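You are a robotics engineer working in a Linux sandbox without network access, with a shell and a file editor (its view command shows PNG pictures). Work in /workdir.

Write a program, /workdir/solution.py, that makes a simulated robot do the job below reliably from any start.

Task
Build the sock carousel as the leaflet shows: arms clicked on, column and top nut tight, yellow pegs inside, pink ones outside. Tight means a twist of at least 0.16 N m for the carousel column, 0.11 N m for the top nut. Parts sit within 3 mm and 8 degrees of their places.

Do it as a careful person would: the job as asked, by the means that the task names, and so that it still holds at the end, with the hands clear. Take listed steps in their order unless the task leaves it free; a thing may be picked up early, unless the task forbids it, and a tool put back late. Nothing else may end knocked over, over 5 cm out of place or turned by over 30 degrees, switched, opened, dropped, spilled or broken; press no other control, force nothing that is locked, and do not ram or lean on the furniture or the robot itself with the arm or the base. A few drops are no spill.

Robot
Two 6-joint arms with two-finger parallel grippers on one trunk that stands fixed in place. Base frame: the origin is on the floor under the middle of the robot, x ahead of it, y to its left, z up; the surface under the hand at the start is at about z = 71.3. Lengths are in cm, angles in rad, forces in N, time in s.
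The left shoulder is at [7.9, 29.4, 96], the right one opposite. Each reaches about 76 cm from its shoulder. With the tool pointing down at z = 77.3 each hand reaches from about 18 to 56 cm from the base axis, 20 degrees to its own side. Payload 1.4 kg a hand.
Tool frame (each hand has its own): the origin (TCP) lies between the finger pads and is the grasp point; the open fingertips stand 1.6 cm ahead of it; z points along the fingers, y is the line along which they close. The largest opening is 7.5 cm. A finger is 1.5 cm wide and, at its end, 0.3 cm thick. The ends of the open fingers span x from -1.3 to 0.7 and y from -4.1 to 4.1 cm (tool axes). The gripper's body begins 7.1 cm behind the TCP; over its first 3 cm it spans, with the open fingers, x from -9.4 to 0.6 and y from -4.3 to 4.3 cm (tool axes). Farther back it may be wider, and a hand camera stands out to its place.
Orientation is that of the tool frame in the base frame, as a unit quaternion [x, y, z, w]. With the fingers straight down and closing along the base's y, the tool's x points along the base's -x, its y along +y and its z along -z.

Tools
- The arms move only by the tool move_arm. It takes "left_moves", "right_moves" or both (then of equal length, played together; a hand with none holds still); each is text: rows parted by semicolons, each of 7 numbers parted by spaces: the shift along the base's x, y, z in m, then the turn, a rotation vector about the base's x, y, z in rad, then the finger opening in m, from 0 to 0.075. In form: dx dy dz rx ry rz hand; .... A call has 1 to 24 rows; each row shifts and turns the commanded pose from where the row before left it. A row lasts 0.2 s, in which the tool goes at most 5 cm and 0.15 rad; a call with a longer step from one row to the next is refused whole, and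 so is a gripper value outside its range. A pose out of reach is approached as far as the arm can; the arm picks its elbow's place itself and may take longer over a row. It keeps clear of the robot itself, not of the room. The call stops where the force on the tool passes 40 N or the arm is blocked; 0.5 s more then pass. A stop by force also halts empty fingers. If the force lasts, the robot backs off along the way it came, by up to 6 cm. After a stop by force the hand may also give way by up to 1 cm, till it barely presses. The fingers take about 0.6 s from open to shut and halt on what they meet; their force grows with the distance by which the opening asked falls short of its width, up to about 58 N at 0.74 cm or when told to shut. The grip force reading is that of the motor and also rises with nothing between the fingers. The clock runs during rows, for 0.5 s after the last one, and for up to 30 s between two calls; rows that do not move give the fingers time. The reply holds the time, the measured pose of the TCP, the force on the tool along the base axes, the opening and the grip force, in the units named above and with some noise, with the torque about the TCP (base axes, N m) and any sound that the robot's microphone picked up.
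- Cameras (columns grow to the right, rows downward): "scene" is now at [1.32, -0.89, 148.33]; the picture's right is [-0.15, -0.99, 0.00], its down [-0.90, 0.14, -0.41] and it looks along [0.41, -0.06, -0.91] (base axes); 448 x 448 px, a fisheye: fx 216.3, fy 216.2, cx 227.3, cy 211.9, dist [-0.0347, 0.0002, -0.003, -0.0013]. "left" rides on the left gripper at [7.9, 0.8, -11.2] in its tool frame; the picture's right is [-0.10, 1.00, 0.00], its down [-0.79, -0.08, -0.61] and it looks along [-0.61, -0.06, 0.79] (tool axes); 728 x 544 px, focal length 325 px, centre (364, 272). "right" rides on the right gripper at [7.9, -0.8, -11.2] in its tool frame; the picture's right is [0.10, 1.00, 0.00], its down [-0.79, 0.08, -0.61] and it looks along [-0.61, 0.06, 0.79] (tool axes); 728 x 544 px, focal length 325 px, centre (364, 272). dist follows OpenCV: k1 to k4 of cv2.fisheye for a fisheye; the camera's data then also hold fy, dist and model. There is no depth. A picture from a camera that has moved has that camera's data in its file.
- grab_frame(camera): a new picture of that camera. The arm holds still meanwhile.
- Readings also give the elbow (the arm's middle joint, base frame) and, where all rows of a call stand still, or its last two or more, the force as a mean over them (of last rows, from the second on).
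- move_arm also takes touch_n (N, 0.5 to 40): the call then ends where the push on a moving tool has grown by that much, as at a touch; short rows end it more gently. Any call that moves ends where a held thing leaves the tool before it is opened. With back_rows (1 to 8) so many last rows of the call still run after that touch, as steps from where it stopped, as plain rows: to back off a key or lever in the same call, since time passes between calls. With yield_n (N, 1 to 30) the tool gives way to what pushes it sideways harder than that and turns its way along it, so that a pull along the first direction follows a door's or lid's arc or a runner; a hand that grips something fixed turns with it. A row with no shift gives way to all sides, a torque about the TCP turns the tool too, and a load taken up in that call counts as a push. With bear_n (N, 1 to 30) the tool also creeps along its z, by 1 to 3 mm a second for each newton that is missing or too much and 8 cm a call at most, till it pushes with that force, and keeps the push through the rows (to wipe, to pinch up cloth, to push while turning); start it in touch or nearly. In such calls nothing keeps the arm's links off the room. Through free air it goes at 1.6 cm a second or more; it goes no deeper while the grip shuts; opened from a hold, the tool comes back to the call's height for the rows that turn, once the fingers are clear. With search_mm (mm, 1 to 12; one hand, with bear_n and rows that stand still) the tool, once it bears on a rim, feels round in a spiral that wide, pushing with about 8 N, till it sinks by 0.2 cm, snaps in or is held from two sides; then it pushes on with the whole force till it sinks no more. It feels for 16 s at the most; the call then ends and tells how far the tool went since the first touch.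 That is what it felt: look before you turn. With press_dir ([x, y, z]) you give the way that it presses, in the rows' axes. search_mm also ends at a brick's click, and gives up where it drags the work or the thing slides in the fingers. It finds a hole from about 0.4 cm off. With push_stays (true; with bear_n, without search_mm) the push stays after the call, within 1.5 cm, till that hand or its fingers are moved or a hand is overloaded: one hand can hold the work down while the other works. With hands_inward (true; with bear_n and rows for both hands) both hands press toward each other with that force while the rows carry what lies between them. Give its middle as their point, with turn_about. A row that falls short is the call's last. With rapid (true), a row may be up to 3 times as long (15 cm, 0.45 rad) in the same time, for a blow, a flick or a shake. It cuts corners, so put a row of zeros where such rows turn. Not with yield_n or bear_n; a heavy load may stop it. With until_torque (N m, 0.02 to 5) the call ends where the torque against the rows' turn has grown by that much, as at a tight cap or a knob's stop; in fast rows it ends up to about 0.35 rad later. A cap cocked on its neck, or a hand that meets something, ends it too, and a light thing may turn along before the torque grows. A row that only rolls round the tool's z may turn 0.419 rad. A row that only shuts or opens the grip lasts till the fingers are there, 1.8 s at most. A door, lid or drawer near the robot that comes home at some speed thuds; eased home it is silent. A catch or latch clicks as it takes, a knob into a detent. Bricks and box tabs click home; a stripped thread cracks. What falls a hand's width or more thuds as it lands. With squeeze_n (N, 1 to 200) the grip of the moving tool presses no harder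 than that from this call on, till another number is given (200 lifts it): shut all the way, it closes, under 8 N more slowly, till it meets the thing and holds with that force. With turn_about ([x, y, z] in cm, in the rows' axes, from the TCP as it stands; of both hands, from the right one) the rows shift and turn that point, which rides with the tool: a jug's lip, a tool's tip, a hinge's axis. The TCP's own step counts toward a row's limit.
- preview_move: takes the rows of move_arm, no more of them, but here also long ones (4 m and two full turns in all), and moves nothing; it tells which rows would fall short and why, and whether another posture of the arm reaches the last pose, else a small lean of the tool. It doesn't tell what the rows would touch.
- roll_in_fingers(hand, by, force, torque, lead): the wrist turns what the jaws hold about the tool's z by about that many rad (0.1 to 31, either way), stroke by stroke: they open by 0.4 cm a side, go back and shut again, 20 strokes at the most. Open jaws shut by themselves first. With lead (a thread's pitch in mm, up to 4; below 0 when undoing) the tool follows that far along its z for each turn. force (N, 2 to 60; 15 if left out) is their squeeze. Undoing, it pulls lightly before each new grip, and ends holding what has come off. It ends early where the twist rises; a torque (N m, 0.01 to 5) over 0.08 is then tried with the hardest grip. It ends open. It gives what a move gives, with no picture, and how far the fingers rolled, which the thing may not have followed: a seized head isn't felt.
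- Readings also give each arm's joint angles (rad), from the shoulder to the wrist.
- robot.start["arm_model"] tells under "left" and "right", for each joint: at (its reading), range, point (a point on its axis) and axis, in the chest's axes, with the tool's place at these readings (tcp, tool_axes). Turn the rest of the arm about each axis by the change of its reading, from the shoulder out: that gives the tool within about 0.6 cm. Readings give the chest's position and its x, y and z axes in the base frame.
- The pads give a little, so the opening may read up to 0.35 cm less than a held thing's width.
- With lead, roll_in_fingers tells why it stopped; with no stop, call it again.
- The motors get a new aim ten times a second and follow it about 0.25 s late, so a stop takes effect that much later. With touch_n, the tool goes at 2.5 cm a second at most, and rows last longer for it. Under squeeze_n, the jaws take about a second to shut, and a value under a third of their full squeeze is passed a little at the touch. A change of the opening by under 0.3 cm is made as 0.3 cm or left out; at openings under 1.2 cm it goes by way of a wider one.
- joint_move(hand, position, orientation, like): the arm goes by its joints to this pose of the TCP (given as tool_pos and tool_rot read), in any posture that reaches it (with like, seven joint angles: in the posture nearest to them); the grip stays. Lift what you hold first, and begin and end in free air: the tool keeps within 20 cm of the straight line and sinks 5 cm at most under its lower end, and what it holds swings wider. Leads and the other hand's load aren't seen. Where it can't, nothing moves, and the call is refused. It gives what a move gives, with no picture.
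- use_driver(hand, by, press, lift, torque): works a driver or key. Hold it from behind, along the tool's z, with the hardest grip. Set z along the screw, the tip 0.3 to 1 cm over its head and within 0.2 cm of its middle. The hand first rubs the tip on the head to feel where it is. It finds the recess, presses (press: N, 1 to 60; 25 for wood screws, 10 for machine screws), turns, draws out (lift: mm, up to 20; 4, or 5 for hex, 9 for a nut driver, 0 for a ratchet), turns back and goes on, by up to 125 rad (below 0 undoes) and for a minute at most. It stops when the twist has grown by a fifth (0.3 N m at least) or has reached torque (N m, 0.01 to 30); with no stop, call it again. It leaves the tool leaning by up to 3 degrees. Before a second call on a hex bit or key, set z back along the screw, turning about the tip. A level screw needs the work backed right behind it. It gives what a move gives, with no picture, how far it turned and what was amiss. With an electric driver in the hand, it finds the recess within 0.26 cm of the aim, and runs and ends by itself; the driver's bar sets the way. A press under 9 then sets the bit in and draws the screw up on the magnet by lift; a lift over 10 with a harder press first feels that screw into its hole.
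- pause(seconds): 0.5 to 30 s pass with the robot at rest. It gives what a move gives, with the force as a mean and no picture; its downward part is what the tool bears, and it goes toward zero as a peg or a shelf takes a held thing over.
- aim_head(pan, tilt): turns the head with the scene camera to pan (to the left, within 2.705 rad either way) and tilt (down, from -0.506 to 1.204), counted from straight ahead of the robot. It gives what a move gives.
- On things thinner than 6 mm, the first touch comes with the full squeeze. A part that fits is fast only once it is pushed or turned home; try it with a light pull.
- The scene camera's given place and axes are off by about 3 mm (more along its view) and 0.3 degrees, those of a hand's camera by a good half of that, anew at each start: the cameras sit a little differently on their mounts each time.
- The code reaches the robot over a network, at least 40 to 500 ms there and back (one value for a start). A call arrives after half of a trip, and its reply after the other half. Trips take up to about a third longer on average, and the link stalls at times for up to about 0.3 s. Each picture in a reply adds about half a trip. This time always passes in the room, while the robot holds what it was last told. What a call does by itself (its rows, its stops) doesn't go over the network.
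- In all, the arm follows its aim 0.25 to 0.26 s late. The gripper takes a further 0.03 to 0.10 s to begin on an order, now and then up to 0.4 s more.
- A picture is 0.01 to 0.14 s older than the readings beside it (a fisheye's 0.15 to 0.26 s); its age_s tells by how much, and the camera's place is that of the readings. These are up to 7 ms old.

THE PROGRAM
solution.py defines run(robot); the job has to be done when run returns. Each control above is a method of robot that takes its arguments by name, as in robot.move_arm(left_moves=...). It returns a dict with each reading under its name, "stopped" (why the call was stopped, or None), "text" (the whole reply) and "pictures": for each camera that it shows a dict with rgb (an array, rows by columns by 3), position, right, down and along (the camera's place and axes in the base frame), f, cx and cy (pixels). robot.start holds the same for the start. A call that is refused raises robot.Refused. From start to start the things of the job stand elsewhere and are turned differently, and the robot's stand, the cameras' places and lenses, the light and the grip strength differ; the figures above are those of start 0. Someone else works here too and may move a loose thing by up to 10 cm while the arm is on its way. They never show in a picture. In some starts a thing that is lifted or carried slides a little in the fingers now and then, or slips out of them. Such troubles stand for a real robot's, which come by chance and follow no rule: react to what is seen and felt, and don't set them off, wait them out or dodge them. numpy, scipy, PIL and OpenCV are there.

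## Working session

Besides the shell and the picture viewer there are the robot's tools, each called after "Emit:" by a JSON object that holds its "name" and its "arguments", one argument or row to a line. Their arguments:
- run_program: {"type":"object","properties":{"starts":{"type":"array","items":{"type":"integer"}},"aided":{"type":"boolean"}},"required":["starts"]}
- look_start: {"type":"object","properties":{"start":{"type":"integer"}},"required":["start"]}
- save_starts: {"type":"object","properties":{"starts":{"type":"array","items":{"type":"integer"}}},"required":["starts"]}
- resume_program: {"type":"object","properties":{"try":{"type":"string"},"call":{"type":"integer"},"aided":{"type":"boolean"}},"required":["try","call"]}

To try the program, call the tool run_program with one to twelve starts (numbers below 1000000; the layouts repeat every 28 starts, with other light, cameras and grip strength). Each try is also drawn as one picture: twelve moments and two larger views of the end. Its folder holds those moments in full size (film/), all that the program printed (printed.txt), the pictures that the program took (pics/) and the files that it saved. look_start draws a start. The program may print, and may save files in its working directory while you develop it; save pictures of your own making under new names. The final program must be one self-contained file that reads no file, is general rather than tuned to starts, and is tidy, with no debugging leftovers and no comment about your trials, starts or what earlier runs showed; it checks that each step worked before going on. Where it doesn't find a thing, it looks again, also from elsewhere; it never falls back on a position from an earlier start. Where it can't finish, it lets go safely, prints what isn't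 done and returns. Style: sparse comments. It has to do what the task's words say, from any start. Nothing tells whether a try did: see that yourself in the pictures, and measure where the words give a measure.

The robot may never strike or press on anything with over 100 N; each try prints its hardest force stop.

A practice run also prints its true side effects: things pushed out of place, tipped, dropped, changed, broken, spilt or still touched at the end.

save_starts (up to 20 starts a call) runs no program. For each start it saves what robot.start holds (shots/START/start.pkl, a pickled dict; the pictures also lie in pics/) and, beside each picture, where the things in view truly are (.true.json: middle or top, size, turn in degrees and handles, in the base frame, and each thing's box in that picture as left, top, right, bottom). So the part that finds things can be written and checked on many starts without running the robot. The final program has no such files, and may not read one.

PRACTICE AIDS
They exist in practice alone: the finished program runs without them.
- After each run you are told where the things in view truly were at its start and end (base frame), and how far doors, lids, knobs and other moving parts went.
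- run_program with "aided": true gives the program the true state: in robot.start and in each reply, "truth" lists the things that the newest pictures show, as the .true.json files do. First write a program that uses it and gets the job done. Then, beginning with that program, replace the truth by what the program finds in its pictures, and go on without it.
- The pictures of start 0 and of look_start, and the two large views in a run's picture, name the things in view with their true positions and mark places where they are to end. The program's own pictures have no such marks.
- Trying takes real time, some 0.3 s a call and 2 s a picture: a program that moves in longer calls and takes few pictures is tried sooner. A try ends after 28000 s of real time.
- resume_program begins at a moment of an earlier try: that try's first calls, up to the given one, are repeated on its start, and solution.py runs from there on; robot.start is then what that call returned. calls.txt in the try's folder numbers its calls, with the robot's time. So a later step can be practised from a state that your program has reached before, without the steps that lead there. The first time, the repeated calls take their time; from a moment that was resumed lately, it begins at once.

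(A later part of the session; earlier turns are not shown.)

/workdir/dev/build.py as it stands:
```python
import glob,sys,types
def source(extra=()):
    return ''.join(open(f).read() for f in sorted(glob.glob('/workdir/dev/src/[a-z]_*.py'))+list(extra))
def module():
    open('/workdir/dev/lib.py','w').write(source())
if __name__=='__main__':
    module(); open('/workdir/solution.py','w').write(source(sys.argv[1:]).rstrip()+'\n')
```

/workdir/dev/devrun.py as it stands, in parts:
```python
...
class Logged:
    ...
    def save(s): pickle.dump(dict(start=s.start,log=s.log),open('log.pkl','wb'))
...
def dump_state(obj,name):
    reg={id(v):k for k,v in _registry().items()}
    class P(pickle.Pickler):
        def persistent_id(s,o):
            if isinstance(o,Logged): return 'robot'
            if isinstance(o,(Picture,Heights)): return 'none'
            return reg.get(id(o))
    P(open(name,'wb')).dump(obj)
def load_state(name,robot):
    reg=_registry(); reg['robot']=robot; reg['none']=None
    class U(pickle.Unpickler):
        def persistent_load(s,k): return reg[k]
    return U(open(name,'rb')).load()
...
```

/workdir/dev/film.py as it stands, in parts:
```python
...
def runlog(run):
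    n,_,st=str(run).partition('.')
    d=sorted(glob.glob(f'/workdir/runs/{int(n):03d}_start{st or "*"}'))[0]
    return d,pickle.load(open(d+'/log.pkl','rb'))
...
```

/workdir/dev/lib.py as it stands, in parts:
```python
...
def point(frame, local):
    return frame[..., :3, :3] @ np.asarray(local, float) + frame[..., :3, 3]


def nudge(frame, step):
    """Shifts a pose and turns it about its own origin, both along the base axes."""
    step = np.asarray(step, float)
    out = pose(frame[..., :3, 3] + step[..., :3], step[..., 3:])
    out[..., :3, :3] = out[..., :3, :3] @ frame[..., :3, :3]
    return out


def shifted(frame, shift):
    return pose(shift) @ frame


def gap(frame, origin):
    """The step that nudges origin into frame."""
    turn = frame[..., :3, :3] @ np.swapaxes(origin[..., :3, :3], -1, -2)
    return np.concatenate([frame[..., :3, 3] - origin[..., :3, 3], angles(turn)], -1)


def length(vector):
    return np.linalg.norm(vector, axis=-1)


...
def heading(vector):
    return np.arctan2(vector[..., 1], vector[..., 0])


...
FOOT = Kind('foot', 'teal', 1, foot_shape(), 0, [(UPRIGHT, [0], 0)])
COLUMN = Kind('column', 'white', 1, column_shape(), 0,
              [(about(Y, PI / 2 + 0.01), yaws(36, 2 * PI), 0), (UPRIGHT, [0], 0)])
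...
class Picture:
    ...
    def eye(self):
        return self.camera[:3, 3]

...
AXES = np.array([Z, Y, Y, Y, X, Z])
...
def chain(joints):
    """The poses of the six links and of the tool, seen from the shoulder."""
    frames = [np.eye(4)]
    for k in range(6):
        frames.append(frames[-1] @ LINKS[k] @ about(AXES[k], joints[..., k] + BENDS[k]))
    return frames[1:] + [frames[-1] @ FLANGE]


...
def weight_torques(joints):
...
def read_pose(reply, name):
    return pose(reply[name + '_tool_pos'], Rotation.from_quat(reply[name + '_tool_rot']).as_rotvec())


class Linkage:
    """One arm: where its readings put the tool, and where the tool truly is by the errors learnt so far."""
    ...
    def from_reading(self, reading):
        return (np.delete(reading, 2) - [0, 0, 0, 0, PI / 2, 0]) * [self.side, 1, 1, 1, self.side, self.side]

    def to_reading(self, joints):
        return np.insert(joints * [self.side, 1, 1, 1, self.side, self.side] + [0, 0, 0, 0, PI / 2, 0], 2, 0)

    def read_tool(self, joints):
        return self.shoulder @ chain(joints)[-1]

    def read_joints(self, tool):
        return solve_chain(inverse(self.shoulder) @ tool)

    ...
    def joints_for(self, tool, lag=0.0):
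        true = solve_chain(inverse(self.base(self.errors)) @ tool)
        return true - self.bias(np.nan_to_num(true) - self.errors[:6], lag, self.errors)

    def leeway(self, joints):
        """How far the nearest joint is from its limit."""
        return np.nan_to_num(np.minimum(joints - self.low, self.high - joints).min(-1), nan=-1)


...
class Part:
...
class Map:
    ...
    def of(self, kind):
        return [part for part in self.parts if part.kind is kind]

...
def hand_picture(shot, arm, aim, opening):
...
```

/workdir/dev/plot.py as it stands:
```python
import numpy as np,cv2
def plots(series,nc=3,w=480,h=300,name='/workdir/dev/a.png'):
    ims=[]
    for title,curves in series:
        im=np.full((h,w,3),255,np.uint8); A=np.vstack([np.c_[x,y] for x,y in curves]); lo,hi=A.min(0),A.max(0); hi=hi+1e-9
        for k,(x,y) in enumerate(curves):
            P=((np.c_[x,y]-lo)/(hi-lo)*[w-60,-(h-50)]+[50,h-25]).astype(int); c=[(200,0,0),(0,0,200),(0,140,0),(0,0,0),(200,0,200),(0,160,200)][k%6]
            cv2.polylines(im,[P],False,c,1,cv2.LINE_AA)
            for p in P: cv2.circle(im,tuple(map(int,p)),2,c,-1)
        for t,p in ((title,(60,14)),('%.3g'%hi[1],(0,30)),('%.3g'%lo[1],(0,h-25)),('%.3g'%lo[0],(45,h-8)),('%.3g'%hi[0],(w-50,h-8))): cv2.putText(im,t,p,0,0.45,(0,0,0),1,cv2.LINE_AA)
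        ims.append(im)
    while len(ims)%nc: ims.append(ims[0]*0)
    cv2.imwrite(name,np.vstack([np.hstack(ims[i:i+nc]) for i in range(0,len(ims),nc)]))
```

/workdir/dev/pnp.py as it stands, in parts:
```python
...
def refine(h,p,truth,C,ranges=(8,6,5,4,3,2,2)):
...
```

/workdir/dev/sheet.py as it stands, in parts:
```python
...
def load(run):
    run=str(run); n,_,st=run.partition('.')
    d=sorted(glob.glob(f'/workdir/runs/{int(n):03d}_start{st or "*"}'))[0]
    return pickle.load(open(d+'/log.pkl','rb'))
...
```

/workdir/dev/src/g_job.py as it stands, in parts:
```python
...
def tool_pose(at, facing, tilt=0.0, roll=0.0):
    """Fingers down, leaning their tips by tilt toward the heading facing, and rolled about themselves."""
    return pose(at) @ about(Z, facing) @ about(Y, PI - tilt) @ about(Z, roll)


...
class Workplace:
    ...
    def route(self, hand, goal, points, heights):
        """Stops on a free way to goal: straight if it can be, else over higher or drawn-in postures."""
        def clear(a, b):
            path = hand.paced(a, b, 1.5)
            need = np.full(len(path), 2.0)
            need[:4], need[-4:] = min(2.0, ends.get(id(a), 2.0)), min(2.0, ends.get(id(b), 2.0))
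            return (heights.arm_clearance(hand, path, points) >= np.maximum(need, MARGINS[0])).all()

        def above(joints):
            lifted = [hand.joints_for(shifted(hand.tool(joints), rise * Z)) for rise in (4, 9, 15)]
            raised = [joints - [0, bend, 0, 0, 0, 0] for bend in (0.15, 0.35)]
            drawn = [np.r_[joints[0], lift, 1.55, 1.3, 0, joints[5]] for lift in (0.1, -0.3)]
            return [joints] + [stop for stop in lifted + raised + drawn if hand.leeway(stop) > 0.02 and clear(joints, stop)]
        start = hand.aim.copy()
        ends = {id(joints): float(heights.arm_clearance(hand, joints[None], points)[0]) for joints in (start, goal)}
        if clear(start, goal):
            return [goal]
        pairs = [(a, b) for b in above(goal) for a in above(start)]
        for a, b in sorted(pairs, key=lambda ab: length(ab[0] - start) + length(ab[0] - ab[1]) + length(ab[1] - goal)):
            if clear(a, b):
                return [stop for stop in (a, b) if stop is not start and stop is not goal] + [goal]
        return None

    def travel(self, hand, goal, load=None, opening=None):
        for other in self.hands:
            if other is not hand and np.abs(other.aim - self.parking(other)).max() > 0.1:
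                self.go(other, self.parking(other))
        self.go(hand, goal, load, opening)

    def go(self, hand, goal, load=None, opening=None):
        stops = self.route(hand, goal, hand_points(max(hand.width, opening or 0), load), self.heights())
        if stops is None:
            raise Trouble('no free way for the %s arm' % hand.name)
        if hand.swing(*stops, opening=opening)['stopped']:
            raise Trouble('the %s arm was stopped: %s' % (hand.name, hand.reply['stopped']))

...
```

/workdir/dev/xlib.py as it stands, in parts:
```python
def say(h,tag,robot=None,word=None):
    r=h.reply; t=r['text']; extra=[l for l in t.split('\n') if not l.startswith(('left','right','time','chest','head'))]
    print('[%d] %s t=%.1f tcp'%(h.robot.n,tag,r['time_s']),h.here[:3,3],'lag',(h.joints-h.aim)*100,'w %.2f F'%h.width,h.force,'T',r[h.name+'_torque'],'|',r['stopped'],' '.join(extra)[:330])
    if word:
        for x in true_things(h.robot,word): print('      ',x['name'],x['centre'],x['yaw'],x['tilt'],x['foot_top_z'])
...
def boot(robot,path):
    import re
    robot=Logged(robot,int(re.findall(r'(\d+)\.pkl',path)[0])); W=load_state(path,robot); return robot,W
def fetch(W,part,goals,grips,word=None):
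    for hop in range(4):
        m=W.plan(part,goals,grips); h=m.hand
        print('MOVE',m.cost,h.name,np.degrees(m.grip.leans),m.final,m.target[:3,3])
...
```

View /workdir/dev/a.png

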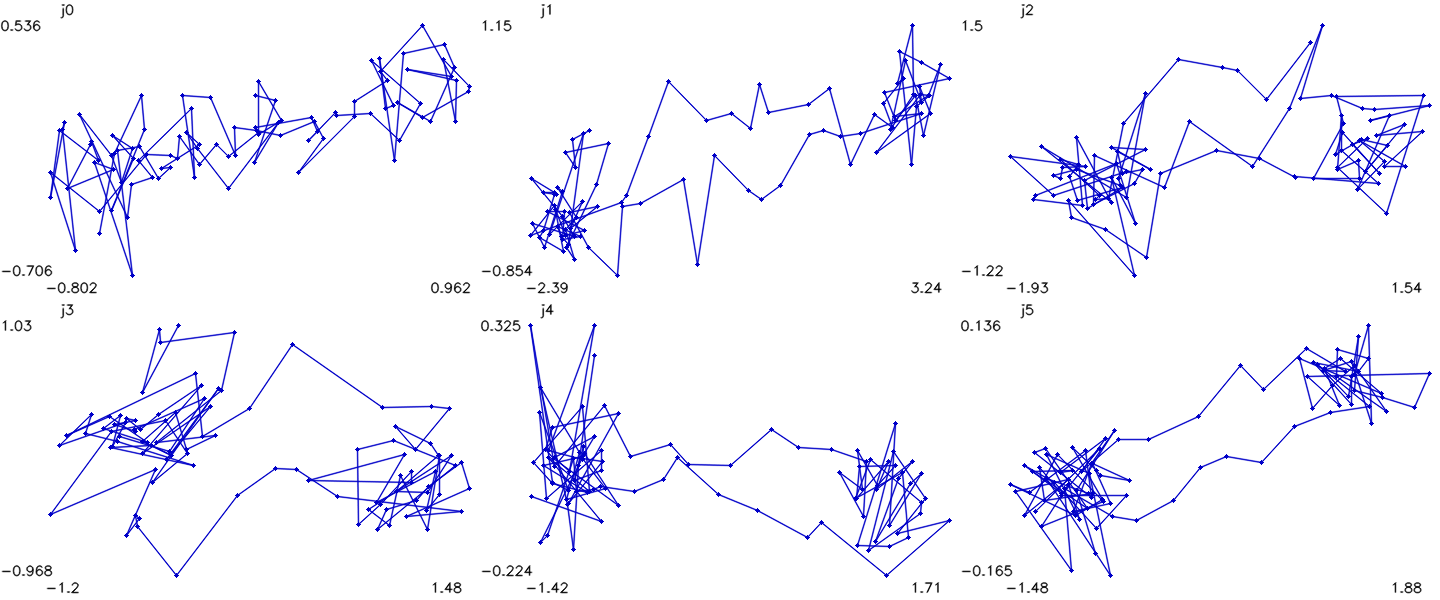

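```bash
cd /workdir && python3 - <<'E'
import sys,pickle; sys.path.insert(0,'dev')
from plot import *
from lib import *
from film import *
np.set_printoptions(precision=3,suppress=True,linewidth=200)
R=pickle.load(open('runs/014_start1/out.pkl','rb'))['ramp']
q=R[:,6:12]; lag=q-R[:,:6]; w=R[:,12:18]
A=np.c_[lag,np.ones(len(q))]; c=np.linalg.lstsq(A,w,rcond=None)[0]; print(c.T); print((w-A@c).std(0),w.std(0))
links=chain(q[48]); tcp=links[-1][:3,3]
J=np.array([np.r_[np.cross(links[k][:3,:3]@AXES[k],(tcp-links[k][:3,3])/100),links[k][:3,:3]@AXES[k]] for k in range(6)]).T
print(np.linalg.inv(J.T)@np.diag([70,70,60,10,10,10]))
print(J.T@c[:6].T)
plots([('w%d'%k,[(np.arange(96),w[:,k])]) for k in range(6)])
E
```

```text
[[-122.748   73.29  -107.067 -160.047  139.007    6.96     0.085]
 [ -18.372   67.985  -84.099 -103.764  143.397  -41.544   -0.018]
 [ -29.911  -30.545  -78.466  -16.085   50.483  -19.783   -0.175]
 [   1.418   -0.928   -0.449   -2.241   -1.44     0.144    0.013]
 [  -1.097   -0.365    0.35     0.869    1.034   -1.775    0.004]
 [   1.384   -0.608    0.461   -0.866   -1.641   -0.913    0.003]]
[0.783 0.677 0.635 0.02  0.021 0.02 ] [1.165 1.284 1.466 0.053 0.023 0.041]
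[[-107.785  224.583 -296.012   17.414    1.093  -15.36 ]
 [ 138.599  173.944 -229.309   13.161   -1.405   19.751]
 [   0.     -40.459 -186.977   36.943    0.       0.   ]
 [ -22.511  -42.52    48.1     -8.042   -7.646   -3.768]
 [ -17.507   55.203  -60.437   10.111   -5.946   -2.931]
 [   9.748    1.716   -2.25     0.22     0.611   -8.586]]
[[ 22.846   1.835   0.964   5.761   6.859 -13.526]
 [ 12.786   5.681  32.022  15.793 -23.493   5.802]
 [ 33.357 -21.057  52.431  56.828 -61.664   7.694]
 [ 22.042 -25.142  27.998  46.054 -42.027   2.043]
 [-10.243  -0.403   0.753  -1.383  -4.584   7.174]
 [  0.838   1.414  -0.984   0.994   3.642  -0.738]]
```

View /workdir/dev/a.png

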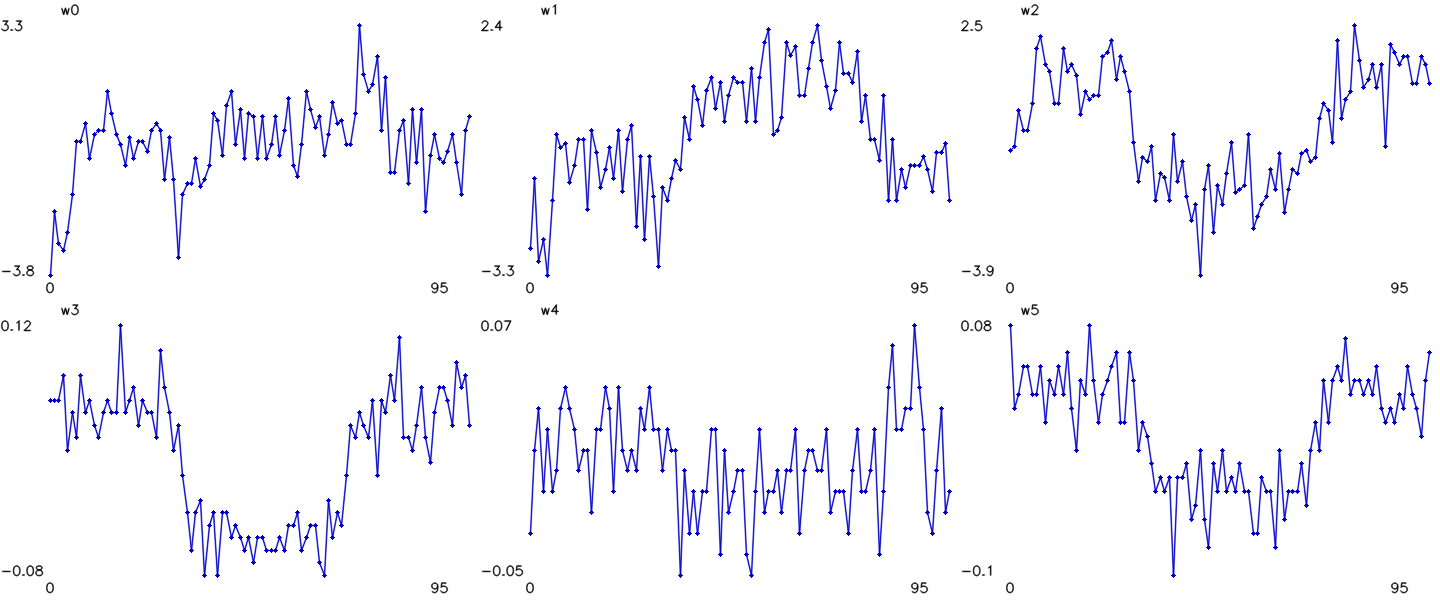

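```bash
cd /workdir && cat dev/sheet.py | head -12; python3 - <<'E'
import sys,pickle; sys.path.insert(0,'dev')
from plot import *
from lib import *
from sheet import load
np.set_printoptions(precision=3,suppress=True,linewidth=200)
S=[]
for run in ('7.1','7.10','7.17'):
    L=load(run); st=L[0]['r']
    for h in ('left','right'):
        a=Linkage(h,st); D=[]; prev=None
        for e in L[1:]:
            r=e['r']
            if 'qc' in e and h in e['qc'] and r.get(h+'_joint angles') is not None and e.get('kind',e.get('name','')) !='x':
                qc=a.from_reading(np.array(e['qc'][h])); q=a.from_reading(np.array(r[h+'_joint angles']))
                if prev is not None and np.abs(qc-prev).max()>1e-3: D.append(np.r_[qc-prev,q-qc,weight_torques(q)])
                prev=qc
        D=np.array(D); print(run,h,len(D))
        for k in range(6):
            m=np.abs(D[:,k])>0.08; s=np.sign(D[m,k]); t=D[m,12+k]
            A=np.c_[-s,-s*np.abs(t),t,s*0+1] if k in(1,2,3) else np.c_[-s,s*0+1]
            c=np.linalg.lstsq(A,D[m,6+k],rcond=None)[0]; print('   j%d'%k,m.sum(),c*100,'res %.2f'%((D[m,6+k]-A@c).std()*100),'tau %.1f..%.1f'%(t.min(),t.max()))
E
```

```text
import pickle,sys,cv2,numpy as np,glob
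def load(run):
    run=str(run); n,_,st=run.partition('.')
    d=sorted(glob.glob(f'/workdir/runs/{int(n):03d}_start{st or "*"}'))[0]
    return pickle.load(open(d+'/log.pkl','rb'))
def pics(L):
    out=[]
    for e in L:
        if e['kind']=='grab_frame':
            (c,p),=e['r']['pictures'].items()
            out.append((c,p,e))
    return out
7.1 left 38
   j0 31 [0.108 0.211] res 0.48 tau 0.0..0.0
   j1 31 [-3.444  0.608 -0.295  2.388] res 1.50 tau 3.9..11.8
   j2 35 [ -8.986   2.374   3.302 -12.62 ] res 2.25 tau 4.4..5.3
   j3 29 [ 1.68   0.453  0.554 -2.138] res 1.97 tau -0.2..0.8
   j4 21 [1.421 0.175] res 0.56 tau -0.3..0.2
   j5 38 [1.928 0.307] res 2.10 tau -0.0..0.0
7.1 right 38
   j0 33 [0.438 0.45 ] res 0.34 tau 0.0..0.0
   j1 34 [ 1.031  0.044 -0.13   0.628] res 1.12 tau 3.2..11.8
   j2 37 [-2.214  0.726  0.144 -0.426] res 1.26 tau 4.1..5.3
   j3 31 [ 0.317  3.358 -0.162 -0.3  ] res 0.90 tau -0.1..0.8
   j4 22 [1.543 0.366] res 0.66 tau -0.3..0.3
   j5 35 [1.856 0.551] res 0.48 tau -0.0..0.0
7.10 left 38
   j0 31 [0.079 0.286] res 0.41 tau 0.0..0.0
   j1 31 [-2.963  0.552 -0.279  1.958] res 1.34 tau 3.9..11.9
   j2 35 [-10.852   2.762   2.187  -7.245] res 2.03 tau 4.4..5.3
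   j3 28 [ 1.82   0.04   1.076 -2.184] res 1.90 tau -0.2..0.8
   j4 21 [1.378 0.167] res 0.55 tau -0.3..0.2
   j5 38 [1.87  0.482] res 2.07 tau -0.0..0.0
7.10 right 38
   j0 33 [0.343 0.107] res 0.25 tau 0.0..0.0
   j1 34 [ 0.707  0.109 -0.066 -0.037] res 0.96 tau 3.2..11.7
   j2 37 [-2.59   0.849  0.127 -0.024] res 0.89 tau 4.1..5.3
   j3 31 [ 0.62   2.019  0.209 -0.464] res 0.90 tau -0.1..0.8
   j4 22 [1.338 0.226] res 0.59 tau -0.3..0.3
   j5 35 [1.828 0.347] res 0.40 tau -0.0..0.0
7.17 left 38
   j0 31 [0.202 0.173] res 0.43 tau 0.0..0.0
   j1 31 [-3.917  0.661 -0.375  2.752] res 1.36 tau 3.9..11.8
   j2 35 [-0.094  0.573  0.21   2.701] res 2.32 tau 4.4..5.3
   j3 28 [ 1.86  -0.422  1.669 -2.391] res 2.07 tau -0.2..0.8
   j4 21 [1.381 0.249] res 0.57 tau -0.3..0.2
   j5 38 [1.995 0.232] res 2.06 tau -0.0..0.0
7.17 right 38
   j0 33 [ 0.33  -0.009] res 0.35 tau 0.0..0.0
   j1 34 [ 0.337  0.144 -0.145  0.527] res 1.04 tau 3.2..11.7
   j2 37 [-6.724  1.774  1.079 -4.311] res 1.06 tau 4.1..5.3
   j3 31 [ 0.581  2.283  0.261 -0.572] res 1.11 tau -0.1..0.8
   j4 22 [1.318 0.016] res 0.53 tau -0.3..0.3
   j5 35 [1.868 0.159] res 0.52 tau -0.0..0.0
```

```bash
cd /workdir && cat > dev/src/f_hand.py <<'E'
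# ---------------------------------------------------------------- moving a hand

WIDE = 7.5
FRICTION = np.array([0.005, 0.019, 0.012, 0.008, 0.011, 0.011])
STIFFNESS = np.array([70, 70, 60, 10, 10, 10])


def jacobian(joints):
    """How each joint moves the tool, in cm and rad."""
    frames = chain(joints)
    axes = np.array([frame[:3, :3] @ axis for frame, axis in zip(frames, AXES)])
    return np.c_[np.cross(axes, frames[-1][:3, 3] - [frame[:3, 3] for frame in frames[:-1]]), axes].T


class Hand(Linkage):
    """One arm in motion. Its joints stop short of their aim, so the aim runs ahead by a lead for each direction."""

    def __init__(self, robot, name):
        super().__init__(name, robot.start)
        self.robot, self.told = robot, WIDE
        self.note(robot.start)
        self.aim = self.joints.copy()
        self.leads = np.array([-FRICTION, FRICTION])

    def note(self, reply):
        self.reply = reply
        self.joints = self.read_joints(read_pose(reply, self.name))
        if np.isnan(self.joints).any():
            self.joints = self.from_reading(reply[self.name + '_joint angles'])
        self.width = reply[self.name + '_gripper_width']
        self.force = np.array(reply.get(self.name + '_mean force', reply[self.name + '_wrist_force']))
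        self.torque = np.array(reply[self.name + '_torque'])
        return reply

    @property
    def here(self):
        return self.tool(self.joints, self.aim - self.joints)

    def look(self):
        shot = self.robot.grab_frame(camera=self.name)['pictures'][self.name]
        picture = hand_picture(shot, self, self.aim, self.width)
        self.joints = picture.view.joints
        return picture

    def send(self, aims, opening=None, **options):
        """Plays the aims as rows; tells whether all of them ran."""
        self.told = self.told if opening is None else min(opening, WIDE)
        stops = np.vstack([self.aim, aims])
        tools = self.read_tool(stops)
        steps = gap(tools[1:], tools[:-1])
        counts = np.maximum(length(steps[:, :3]) / 4.5, length(steps[:, 3:]) / 0.14).astype(int) + 1
        aims = np.vstack([np.linspace(a, b, count + 1)[1:] for a, b, count in zip(stops, stops[1:], counts)])
        for first in range(0, len(aims), 24):
            batch = np.vstack([self.aim, aims[first:first + 24]])
            tools = self.read_tool(batch)
            rows = gap(tools[1:], tools[:-1]) * [0.01, 0.01, 0.01, 1, 1, 1]
            text = '; '.join(' '.join('%.6f' % value for value in (*row, self.told / 100)) for row in rows)
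            self.aim = batch[-1]
            if self.note(self.robot.move_arm(**{self.name + '_moves': text}, **options))['stopped']:
                self.aim = self.joints.copy()
                return False
        return True

    def lead_along(self, path, slack=0.0015):
        aims, aim, at = [], self.aim, self.joints
        for stop in path:
            moves = np.abs(stop - at) > slack
            aim = np.where(moves, stop + np.where(stop > at, self.leads[1], self.leads[0]), aim)
            at = np.where(moves, stop, at)
            aims.append(aim)
        return np.array(aims)

    def follow(self, path, push=0.0, **options):
        return self.send(np.clip(self.lead_along(path) + push, self.low, self.high), **options)

    def paced(self, start, end, pace):
        tools = self.read_tool(np.linspace(start, end, 9))
        steps = gap(tools[1:], tools[:-1])
        count = 8 * max(length(steps[:, :3]).max() / pace, length(steps[:, 3:]).max() / (0.03 * pace + 0.005))
        return np.linspace(start, end, int(count) + 2)[1:]

    def swing(self, *stops, pace=4.0, **options):
        stops = [self.joints, *stops]
        return self.follow(np.vstack([self.paced(a, b, pace) for a, b in zip(stops, stops[1:])]), **options)

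    def line(self, target, pace):
        """Joints that take the tool straight toward target, as far as the arm reaches."""
        start = self.tool(self.joints)
        step = gap(target, start)
        count = int(max(length(step[:3]) / pace, length(step[3:]) / 0.12)) + 1
        path = self.joints_for(nudge(start, np.outer(np.arange(count + 1) / count, step)))
        path = path[np.cumprod(self.leeway(path) > -0.02) > 0]
        return path[1:] if len(path) > 1 else self.joints[None]

    def slide(self, target, pace=1.5, **options):
        return self.follow(self.line(target, pace), **options)

    def stay(self, rows, opening=None, **options):
        return self.send(np.tile(self.aim, (rows, 1)), opening, **options)

    def settle(self, target, within=0.1, tries=4):
        """Brings the free tool to target, and learns the leads on the way; gives what is left."""
        goal = self.line(target, 2.0)[-1]
        for _ in range(tries):
            miss = gap(self.tool(goal), self.tool(self.joints))
            if length(miss[:3]) + 4 * length(miss[3:]) < within + 0.02:
                break
            way, moved = (goal > self.joints).astype(int), np.flatnonzero(np.abs(goal - self.joints) > 0.0015)
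            self.slide(self.tool(goal), 0.7)
            self.leads[way[moved], moved] += 0.8 * (goal - self.joints)[moved]
            self.leads = self.leads.clip(np.outer([-2, 0], FRICTION) - 0.006, np.outer([0, 2], FRICTION) + 0.006)
        return gap(target, self.tool(self.joints))

    def bend(self, force, torque=(0, 0, 0)):
        """The lead with which the joints make the tool press with this force and torque."""
        return jacobian(self.joints).T @ np.r_[np.asarray(force) / 100, torque] / STIFFNESS

    def anchor(self):
        """Makes the aim known again after the robot has moved it by itself."""
        tool = self.read_tool(self.joints)
        self.aim = self.joints.copy()
        self.note(self.robot.joint_move(hand=self.name, position=list(tool[:3, 3]), like=list(self.to_reading(self.aim)),
                                        orientation=list(Rotation.from_matrix(tool[:3, :3]).as_quat())))


E
python3 - <<'E'
import re
s=open('/workdir/dev/src/g_job.py').read()
s=s.replace("if hand.swing(*stops, opening=opening)['stopped']:","if not hand.swing(*stops, opening=opening):").replace("start = hand.aim.copy()","start = hand.joints.copy()")
open('/workdir/dev/src/g_job.py','w').write(s)
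s=open('/workdir/dev/xlib.py').read()
s=s.replace("W=load_state(path,robot); return robot,W","W=load_state(path,robot)\n    for h in W.hands:\n        if not hasattr(h,'leads'): h.leads=np.array([-FRICTION,FRICTION])\n    return robot,W")
open('/workdir/dev/xlib.py','w').write(s)
E
cat > dev/x4.py <<'E'
def run(robot):
    robot,W=boot(robot,'/workdir/runs/013_start1/state_99.pkl')
    try:
        h=W.h; top=h.here
        for dz in (0.5,1,1.5,2):
            h.slide(shifted(top,-dz*Z),0.5); say(h,'down',word='column')
        a0=h.aim.copy()
        for f in (4,8,12,16,20,12,4,0):
            h.send(np.tile(a0+h.bend([0,0,-f]),(4,1))); say(h,'push %d'%f,word='column')
        h.slide(h.here); h.stay(2,5); say(h,'open',word='column')
        h.slide(shifted(h.here,7*Z)); foot=W.map.of(FOOT)[0]
        W.built.append(Part(COLUMN,shifted(foot.frame,2.6*Z)))
        h=W.hands[0]; f=heading(foot.frame[:3,3]-h.shoulder[:3,3]); t=tool_pose(point(foot.frame,16*Z),f,0,-1.6)
        W.travel(h,h.joints_for(t),opening=5.0)
        rng=np.random.default_rng(0)
        for k in range(6):
            tt=shifted(t,rng.normal(size=3)*[1,1,.5]); out=[]
            for i in range(5):
                m=h.settle(tt,0.0,1); out.append(m[:3]*10)
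            print(np.round(np.array(out).ravel(),1),h.leads.ravel()*100)
        h.settle(t); h.look()
        W.h=h; dump_state(W,'state_%d.pkl'%robot.n)
    except Exception: traceback.print_exc(file=sys.stdout)
    robot.save()
E
python3 dev/build.py dev/devrun.py dev/xlib.py dev/x4.py
```

```text
(no output)
```

Emit:
{"name": "resume_program", "arguments": {
  "try": "013_start1",
  "call": 99,
  "aided": true
}}

```text
start 1: the program ran to its end; ended at 224 s after 53 calls; force stops 0; side effects: none; picture: runs/015_start1/film.png
truly, at the start (base frame, cm): weighted carousel foot middle [37.8, 6.1, 75.8], turned -91.0 degrees; carousel hub middle [48.3, -24.1, 75.1], turned -125.0 degrees; carousel arm middle [23.7, -17.2, 74.5], turned -106.0 degrees; carousel arm middle [30.4, -15.8, 74.5], turned -90.0 degrees; carousel arm middle [36.0, -13.1, 74.5], turned -89.0 degrees; carousel arm middle [46.2, -9.7, 74.5], turned -100.0 degrees; yellow sock peg middle [44.6, -32.5, 76.6], turned 139.0 degrees; yellow sock peg middle [20.9, -27.7, 76.6], turned 162.0 degrees; yellow sock peg middle [41.3, -15.9, 76.6], turned 88.0 degrees; yellow sock peg middle [38.8, -22.3, 76.6], turned 23.0 degrees; pink sock peg middle [32.1, -8.1, 76.6], turned 170.0 degrees; pink sock peg middle [41.5, -10.3, 76.6], turned 174.0 degrees; pink sock peg middle [47.9, -37.4, 76.6], turned -103.0 degrees; carousel column middle [26.3, -3.3, 75.6], turned -171.0 degrees; top nut middle [63.9, -34.8, 75.0], turned -179.0 degrees; peg block middle [32.5, -29.5, 75.2], turned -90.0 degrees
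truly, at the end (base frame, cm): weighted carousel foot middle [37.8, 6.1, 75.8], turned -91.0 degrees; carousel hub middle [48.3, -24.1, 75.1], turned -125.0 degrees; carousel arm middle [23.7, -17.2, 74.5], turned -106.0 degrees; carousel arm middle [30.4, -15.8, 74.5], turned -90.0 degrees; carousel arm middle [36.0, -13.1, 74.5], turned -89.0 degrees; carousel arm middle [46.2, -9.7, 74.5], turned -100.0 degrees; yellow sock peg middle [44.6, -32.5, 76.6], turned 139.0 degrees; pink sock peg middle [24.1, -41.3, 76.6], turned -158.0 degrees; pink sock peg middle [47.9, -37.4, 76.6], turned -103.0 degrees; carousel column middle [37.8, 6.1, 82.5], turned 88.0 degrees; top nut middle [63.9, -34.8, 75.0], turned -179.0 degrees; crank grip middle [43.5, 24.5, 75.7], turned 90.0 degrees; crank arm middle [36.5, 28.3, 75.4], turned -90.0 degrees; axle cap middle [54.5, 22.5, 74.7], turned 90.0 degrees; carousel leaflet middle [64.5, -4.4, 87.3], turned -88.0 degrees; thumb nut middle [50.0, 27.7, 74.7], turned 90.0 degrees
.98 F [ 1.06  2.71 16.53] T [-0.23, 0.13, 0.11] | None 
       carousel column [37.8, 6.1, 82.5] 88.0 0 [76.6, 88.5]
[106] push 12 t=170.2 tcp [37.92  6.19 83.92] lag [  0.63 -12.24  -3.61  -0.35   4.86  -2.29] w 2.98 F [ 0.7   2.61 21.28] T [-0.18, 0.08, 0.06] | None 
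       carousel column [37.8, 6.1, 82.5] 88.0 0 [76.6, 88.5]
[107] push 16 t=171.7 tcp [37.84  6.13 83.77] lag [  0.73 -14.77  -4.8   -0.65   6.41  -2.42] w 2.98 F [-1.68 -0.17 23.51] T [-0.1, 0.09, 0.08] | None 
       carousel column [37.8, 6.1, 82.5] 88.0 0 [76.6, 88.5]
[108] push 20 t=173.1 tcp [37.74  6.02 83.38] lag [  0.72 -16.72  -6.06  -0.68   7.77  -2.45] w 2.98 F [-1.27 -0.71 26.91] T [-0.08, -0.03, 0.1] | None 
       carousel column [37.8, 6.1, 82.5] 88.0 0 [76.6, 88.5]
[109] push 12 t=174.6 tcp [37.94  6.22 83.94] lag [  0.66 -12.52  -3.    -0.69   4.88  -2.  ] w 2.98 F [-0.41  1.6  20.55] T [-0.2, 0.05, 0.05] | None 
       carousel column [37.8, 6.1, 82.5] 88.0 0 [76.6, 88.5]
[110] push 4 t=176.0 tcp [38.    6.22 84.11] lag [ 0.61 -7.31 -0.42 -0.31  2.1  -1.99] w 2.98 F [-3.58 -2.55  9.83] T [-0.08, -0.09, 0.08] | None 
       carousel column [37.8, 6.1, 82.5] 88.0 0 [76.6, 88.5]
[111] push 0 t=177.5 tcp [38.01  6.26 84.21] lag [ 0.67 -5.18  1.8  -0.69  0.69 -1.88] w 2.98 F [-0.89  0.67  7.92] T [-0.05, -0.05, 0.07] | None 
       carousel column [37.8, 6.1, 82.5] 88.0 0 [76.6, 88.5]
[113] open t=179.6 tcp [37.75  6.34 83.39] lag [-0.27 -4.05  2.76 -2.01 -0.54  0.69] w 4.97 F [-0.1  -0.26  2.92] T [-0.05, -0.04, -0.08] | None 
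       carousel column [37.8, 6.1, 82.5] 88.0 0 [76.6, 88.5]
[-1.6  0.3  5.  -1.4 -0.2  4.  -2.9  0.1  1.5  2.1 -0.3  2.2  0.2 -0.2  1.9] [-1.18 -2.63 -3.   -0.8  -2.57 -2.43 -0.07  1.94 -0.18  2.2   0.4   1.1 ]
[ 0.3 -0.6  2.   0.2 -0.5  1.9  0.2 -0.5  1.9  0.2 -0.5  1.9  0.2 -0.5  1.9] [-1.28 -2.63 -3.   -0.8  -2.57 -2.69 -0.07  2.   -0.18  2.2   0.4   1.1 ]
[-6.1  1.8  1.4 -4.7  2.2  0.4 -0.8  1.6  1.8 -3.   0.4 -0.5 -0.4  1.8 -1.5] [-0.87 -3.47 -1.65  0.6  -2.36 -2.72 -0.31  1.31  0.41  2.2  -0.1   0.07]
[-1.1  0.6 -0.3 -1.6  0.6  0.4 -0.8 -0.6  2.  -0.9  0.1  1.9 -2.7  1.6 -0.4] [-0.98 -3.05 -2.87  0.6  -2.39 -2.61 -0.31  1.55 -0.23  2.2  -0.08 -0.18]
[-3.5  0.8 -0.9  0.1 -0.7  1.1 -0.7  0.4  1.3 -1.6  0.7  1.3 -3.6  2.7 -1.4] [-1.39 -2.98 -2.34  0.6  -2.4  -2.8  -0.31  1.51 -0.58  2.2  -0.08 -0.18]
[-2.4  0.9  2.  -1.2  0.9  1.6 -3.9  1.2 -1.2 -3.1  1.5 -1.  -2.6  2.2 -1.2] [-1.39 -2.87 -2.73  0.6  -2.17 -2.33 -0.34  1.4  -0.31  2.2  -0.01 -0.46]
```

```bash
cd /workdir && cat $(ls -d runs/* | tail -1)/printed.txt | cut -c1-260; ls $(ls -d runs/* | tail -1)
```

```text
[100] down t=163.1 tcp [38.06  6.2  84.33] lag [ 0.6  -2.09  1.68 -1.93 -3.17 -0.02] w 2.98 F [3.1 7.  5.6] T [-0.21, 0.24, -0.06] | None 
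       carousel column [37.8, 6.1, 82.5] 88.0 0 [76.6, 88.5]
[101] down t=164.0 tcp [38.07  6.2  84.33] lag [ 0.59 -2.48  2.79 -1.85 -3.17 -2.24] w 2.98 F [-1.   2.7  4.1] T [-0.24, 0.13, 0.02] | None 
       carousel column [37.8, 6.1, 82.5] 88.0 0 [76.6, 88.5]
[102] down t=164.9 tcp [38.03  6.16 84.31] lag [ 0.64 -3.03  1.91  0.93 -3.04 -2.19] w 2.98 F [2.4 4.8 6.8] T [-0.25, 0.28, 0.03] | None 
       carousel column [37.8, 6.1, 82.5] 88.0 0 [76.6, 88.5]
[103] down t=165.9 tcp [37.99  6.18 84.22] lag [ 0.63 -3.99 -0.46  1.4   0.77 -2.2 ] w 2.98 F [ 0.4  6.5 11. ] T [-0.34, 0.19, 0.05] | None 
       carousel column [37.8, 6.1, 82.5] 88.0 0 [76.6, 88.5]
[104] push 4 t=167.4 tcp [37.96  6.18 84.14] lag [ 0.63 -6.57 -1.91  1.12  2.1  -2.42] w 2.98 F [ 1.67  4.3  12.99] T [-0.28, 0.19, 0.06] | None 
       carousel column [37.8, 6.1, 82.5] 88.0 0 [76.6, 88.5]
[105] push 8 t=168.8 tcp [37.91  6.18 84.04] lag [ 0.7  -9.27 -3.04  0.58  3.6  -2.19] w 2.98 F [ 1.06  2.71 16.53] T [-0.23, 0.13, 0.11] | None 
       carousel column [37.8, 6.1, 82.5] 88.0 0 [76.6, 88.5]
[106] push 12 t=170.2 tcp [37.92  6.19 83.92] lag [  0.63 -12.24  -3.61  -0.35   4.86  -2.29] w 2.98 F [ 0.7   2.61 21.28] T [-0.18, 0.08, 0.06] | None 
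       carousel column [37.8, 6.1, 82.5] 88.0 0 [76.6, 88.5]
[107] push 16 t=171.7 tcp [37.84  6.13 83.77] lag [  0.73 -14.77  -4.8   -0.65   6.41  -2.42] w 2.98 F [-1.68 -0.17 23.51] T [-0.1, 0.09, 0.08] | None 
       carousel column [37.8, 6.1, 82.5] 88.0 0 [76.6, 88.5]
[108] push 20 t=173.1 tcp [37.74  6.02 83.38] lag [  0.72 -16.72  -6.06  -0.68   7.77  -2.45] w 2.98 F [-1.27 -0.71 26.91] T [-0.08, -0.03, 0.1] | None 
       carousel column [37.8, 6.1, 82.5] 88.0 0 [76.6, 88.5]
[109] push 12 t=174.6 tcp [37.94  6.22 83.94] lag [  0.66 -12.52  -3.    -0.69   4.88  -2.  ] w 2.98 F [-0.41  1.6  20.55] T [-0.2, 0.05, 0.05] | None 
       carousel column [37.8, 6.1, 82.5] 88.0 0 [76.6, 88.5]
[110] push 4 t=176.0 tcp [38.    6.22 84.11] lag [ 0.61 -7.31 -0.42 -0.31  2.1  -1.99] w 2.98 F [-3.58 -2.55  9.83] T [-0.08, -0.09, 0.08] | None 
       carousel column [37.8, 6.1, 82.5] 88.0 0 [76.6, 88.5]
[111] push 0 t=177.5 tcp [38.01  6.26 84.21] lag [ 0.67 -5.18  1.8  -0.69  0.69 -1.88] w 2.98 F [-0.89  0.67  7.92] T [-0.05, -0.05, 0.07] | None 
       carousel column [37.8, 6.1, 82.5] 88.0 0 [76.6, 88.5]
[113] open t=179.6 tcp [37.75  6.34 83.39] lag [-0.27 -4.05  2.76 -2.01 -0.54  0.69] w 4.97 F [-0.1  -0.26  2.92] T [-0.05, -0.04, -0.08] | None 
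       carousel column [37.8, 6.1, 82.5] 88.0 0 [76.6, 88.5]
[-1.6  0.3  5.  -1.4 -0.2  4.  -2.9  0.1  1.5  2.1 -0.3  2.2  0.2 -0.2  1.9] [-1.18 -2.63 -3.   -0.8  -2.57 -2.43 -0.07  1.94 -0.18  2.2   0.4   1.1 ]
[ 0.3 -0.6  2.   0.2 -0.5  1.9  0.2 -0.5  1.9  0.2 -0.5  1.9  0.2 -0.5  1.9] [-1.28 -2.63 -3.   -0.8  -2.57 -2.69 -0.07  2.   -0.18  2.2   0.4   1.1 ]
[-6.1  1.8  1.4 -4.7  2.2  0.4 -0.8  1.6  1.8 -3.   0.4 -0.5 -0.4  1.8 -1.5] [-0.87 -3.47 -1.65  0.6  -2.36 -2.72 -0.31  1.31  0.41  2.2  -0.1   0.07]
[-1.1  0.6 -0.3 -1.6  0.6  0.4 -0.8 -0.6  2.  -0.9  0.1  1.9 -2.7  1.6 -0.4] [-0.98 -3.05 -2.87  0.6  -2.39 -2.61 -0.31  1.55 -0.23  2.2  -0.08 -0.18]
[-3.5  0.8 -0.9  0.1 -0.7  1.1 -0.7  0.4  1.3 -1.6  0.7  1.3 -3.6  2.7 -1.4] [-1.39 -2.98 -2.34  0.6  -2.4  -2.8  -0.31  1.51 -0.58  2.2  -0.08 -0.18]
[-2.4  0.9  2.  -1.2  0.9  1.6 -3.9  1.2 -1.2 -3.1  1.5 -1.  -2.6  2.2 -1.2] [-1.39 -2.87 -2.73  0.6  -2.17 -2.33 -0.34  1.4  -0.31  2.2  -0.01 -0.46]
calls.txt
film
film.png
log.pkl
pics
printed.txt
solution.py
state_152.pkl
```

```bash
cd /workdir && python3 - <<'E'
import sys,pickle; sys.path.insert(0,'dev')
from film import *
from lib import *
np.set_printoptions(precision=3,suppress=True,linewidth=220)
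d,L=runlog(14)
E=[e['r'] for e in L['log'] if e['kind']=='move_arm'][10:]
for k in ('left_tool_pos','left_tool_rot','left_joint angles','left_elbow'):
    A=np.array([r[k] for r in E]); print(k,A.std(0)*1000,[np.unique(A[:,i]) for i in range(A.shape[1])] if 'joint' in k or 'rot' in k else '')
A=np.array([r['left_tool_pos'] for r in E]); print(A[:12].T)
d,L=runlog(15)
st=pickle.load(open('shots/1/start.pkl','rb')); a=Linkage('left',st)
for e in L['log'][-17:-1]:
    r=e['r']; rows=np.array([[float(x) for x in row.split()] for row in e['kw']['left_moves'].split(';')])
    print(len(rows),rows.sum(0)[:6]*100,r['left_tool_pos'],r['left_joint angles'])
E
```

```text
left_tool_pos [6.682 4.573 6.836] 
left_tool_rot [0. 0. 0. 0.] [array([-0.561]), array([0.828]), array([-0.007]), array([-0.002])]
left_joint angles [0. 0. 0. 0. 0. 0. 0.] [array([-1.196]), array([-0.141]), array([0.]), array([1.813]), array([1.48]), array([1.562]), array([-0.005])]
left_elbow [0. 0. 0.] 
[[ 12.92  12.92  12.92  12.92  12.92  12.92  12.92  12.92  12.92  12.92  12.92  12.92]
 [ 47.24  47.24  47.24  47.24  47.24  47.24  47.24  47.24  47.24  47.24  47.24  47.24]
 [101.62 101.62 101.62 101.62 101.62 101.62 101.62 101.62 101.62 101.62 101.62 101.62]]
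1 [ 0.038 -0.471  0.218 -2.079  0.681  2.974] [36.69, 5.8, 89.88] [0.55, 0.517, 0.0, 1.499, 1.157, 1.559, 1.534]
1 [ 0.16  -0.097  1.776 -2.638 -4.121 -2.499] [36.87, 5.66, 90.1] [0.55, 0.515, 0.0, 1.492, 1.157, 1.555, 1.531]
3 [-1.31   0.517 -1.363  0.639  1.005  2.062] [35.89, 6.13, 89.51] [0.552, 0.48, 0.0, 1.569, 1.117, 1.555, 1.531]
1 [-0.35   0.536 -0.16   3.018  0.475 -0.011] [35.53, 6.28, 89.31] [0.555, 0.473, 0.0, 1.588, 1.11, 1.559, 1.536]
1 [ 0.592 -0.378 -0.948  0.823  1.288  0.   ] [35.61, 6.17, 89.29] [0.557, 0.478, 0.0, 1.583, 1.112, 1.559, 1.536]
1 [ 0.033 -0.021  0.03  -0.07  -0.11   0.   ] [35.7, 6.14, 89.29] [0.555, 0.48, 0.0, 1.578, 1.112, 1.559, 1.536]
1 [ 0.213 -0.136  1.6   -2.382 -3.728  0.   ] [35.9, 5.95, 89.55] [0.559, 0.478, 0.0, 1.569, 1.114, 1.56, 1.541]
2 [ 1.131 -0.055 -1.182  0.645  5.537 -1.595] [37.37, 5.79, 89.68] [0.541, 0.534, 0.0, 1.48, 1.15, 1.559, 1.518]
1 [ 0.209 -0.131  0.103 -0.119 -0.429  2.615] [37.25, 5.8, 89.73] [0.541, 0.534, 0.0, 1.478, 1.157, 1.555, 1.522]
1 [ 0.354  0.239  1.632 -0.489 -5.185 -2.456] [37.52, 5.77, 90.0] [0.541, 0.532, 0.0, 1.47, 1.159, 1.56, 1.522]
1 [-0.783  0.002 -0.487 -0.829  3.334  0.022] [37.44, 5.74, 89.98] [0.541, 0.532, 0.0, 1.471, 1.159, 1.559, 1.52]
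1 [ 0.035 -0.025 -0.051  0.163  0.172  2.266] [37.39, 5.67, 90.0] [0.541, 0.531, 0.0, 1.471, 1.159, 1.553, 1.524]
2 [ 1.18   0.678 -1.008  2.848  0.68  -2.299] [38.22, 6.11, 90.03] [0.522, 0.55, 0.0, 1.442, 1.171, 1.557, 1.504]
1 [-0.365  0.282  1.018 -0.933 -1.594 -0.179] [38.17, 6.23, 90.07] [0.522, 0.548, 0.0, 1.443, 1.173, 1.559, 1.497]
1 [-0.024  0.007 -0.034  0.167  0.173  2.209] [37.94, 6.34, 89.87] [0.522, 0.546, 0.0, 1.454, 1.173, 1.56, 1.503]
1 [ 0.498 -0.281  0.63  -1.266 -2.139 -1.929] [37.95, 6.35, 89.9] [0.522, 0.546, 0.0, 1.452, 1.173, 1.559, 1.499]
```

```bash
cd /workdir && python3 - <<'E'
s=open('/workdir/dev/src/f_hand.py').read()
old=s[s.index("        self.joints = self.read_joints(read_pose(reply, self.name))"):s.index("        self.width = reply")]
new='''        self.joints = self.refine(self.from_reading(reply[self.name + '_joint angles']), read_pose(reply, self.name))
'''
s=s.replace(old,new)
s=s.replace('''    @property
    def here(self):''','''    def refine(self, joints, tool):
        """Joins the rounded readings of the joints and of the tool."""
        scale = np.array([1 / 0.006] * 3 + [1 / 0.0006] * 3)
        rows = np.vstack([jacobian(joints) * scale[:, None], np.eye(6) / 0.0006])
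        return joints + np.linalg.lstsq(rows, np.r_[gap(tool, self.read_tool(joints)) * scale, np.zeros(6)], None)[0]

    @property
    def here(self):''')
open('/workdir/dev/src/f_hand.py','w').write(s)
E
cat > dev/x5.py <<'E'
def run(robot):
    robot,W=boot(robot,'/workdir/runs/015_start1/state_152.pkl')
    try:
        h=W.h; h.leads=np.array([-FRICTION,FRICTION]); h.slide(shifted(h.here,4*Z)); h.anchor(); print((h.joints-h.aim)*100)
        R=[]
        def rec(tag): R.append(np.r_[h.aim,h.joints,h.reply['time_s'],tag])
        for k in range(6):
            for d in [1]*14+[0]*3+[-1]*14+[0]*3:
                h.send((h.aim+d*np.eye(6)[k]*FRICTION[k]/4)[None]); rec(k)
        pickle.dump(np.array(R),open('out.pkl','wb'))
    except Exception: traceback.print_exc(file=sys.stdout)
    robot.save()
E
python3 dev/build.py dev/devrun.py dev/xlib.py dev/x5.py
```

```text
(no output)
```

Emit:
{"name": "resume_program", "arguments": {
  "try": "015_start1",
  "call": 152,
  "aided": true
}}

```text
start 1: the program ran to its end; ended at 399 s after 206 calls; force stops 0; side effects: none; picture: runs/016_start1/film.png
truly, at the start (base frame, cm): weighted carousel foot middle [37.8, 6.1, 75.8], turned -91.0 degrees; carousel hub middle [48.3, -24.1, 75.1], turned -125.0 degrees; carousel arm middle [23.7, -17.2, 74.5], turned -106.0 degrees; carousel arm middle [30.4, -15.8, 74.5], turned -90.0 degrees; carousel arm middle [36.0, -13.1, 74.5], turned -89.0 degrees; carousel arm middle [46.2, -9.7, 74.5], turned -100.0 degrees; yellow sock peg middle [44.6, -32.5, 76.6], turned 139.0 degrees; yellow sock peg middle [20.9, -27.7, 76.6], turned 162.0 degrees; yellow sock peg middle [41.3, -15.9, 76.6], turned 88.0 degrees; yellow sock peg middle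 [38.8, -22.3, 76.6], turned 23.0 degrees; pink sock peg middle [32.1, -8.1, 76.6], turned 170.0 degrees; pink sock peg middle [41.5, -10.3, 76.6], turned 174.0 degrees; pink sock peg middle [47.9, -37.4, 76.6], turned -103.0 degrees; carousel column middle [26.3, -3.3, 75.6], turned -171.0 degrees; top nut middle [63.9, -34.8, 75.0], turned -179.0 degrees; peg block middle [32.5, -29.5, 75.2], turned -90.0 degrees
truly, at the end (base frame, cm): weighted carousel foot middle [37.8, 6.1, 75.8], turned -91.0 degrees; carousel hub middle [48.3, -24.1, 75.1], turned -125.0 degrees; carousel arm middle [23.7, -17.2, 74.5], turned -106.0 degrees; carousel arm middle [30.4, -15.8, 74.5], turned -90.0 degrees; carousel arm middle [36.0, -13.1, 74.5], turned -89.0 degrees; carousel arm middle [46.2, -9.7, 74.5], turned -100.0 degrees; yellow sock peg middle [44.6, -32.5, 76.6], turned 139.0 degrees; pink sock peg middle [24.1, -41.3, 76.6], turned -158.0 degrees; pink sock peg middle [47.9, -37.4, 76.6], turned -103.0 degrees; carousel column middle [37.8, 6.1, 82.5], turned 88.0 degrees; top nut middle [63.9, -34.8, 75.0], turned -179.0 degrees; crank grip middle [43.5, 24.5, 75.7], turned 90.0 degrees; crank arm middle [36.5, 28.3, 75.4], turned -90.0 degrees; axle cap middle [54.5, 22.5, 74.7], turned 90.0 degrees; carousel leaflet middle [64.5, -4.4, 87.3], turned -88.0 degrees; thumb nut middle [50.0, 27.7, 74.7], turned 90.0 degrees
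[-0.12  0.04  0.08  0.25  0.11 -0.07]
```

```bash
cd /workdir && python3 - <<'E'
import sys,pickle; sys.path.insert(0,'dev')
from plot import *
R=pickle.load(open('runs/016_start1/out.pkl','rb')); n=np.arange(len(R))
plots([('j%d'%k,[(n,(R[:,k]-R[0,k])*100),(n,(R[:,6+k]-R[0,k])*100)]) for k in range(6)],nc=2,w=760,h=300)
E
```

```text
(no output)
```

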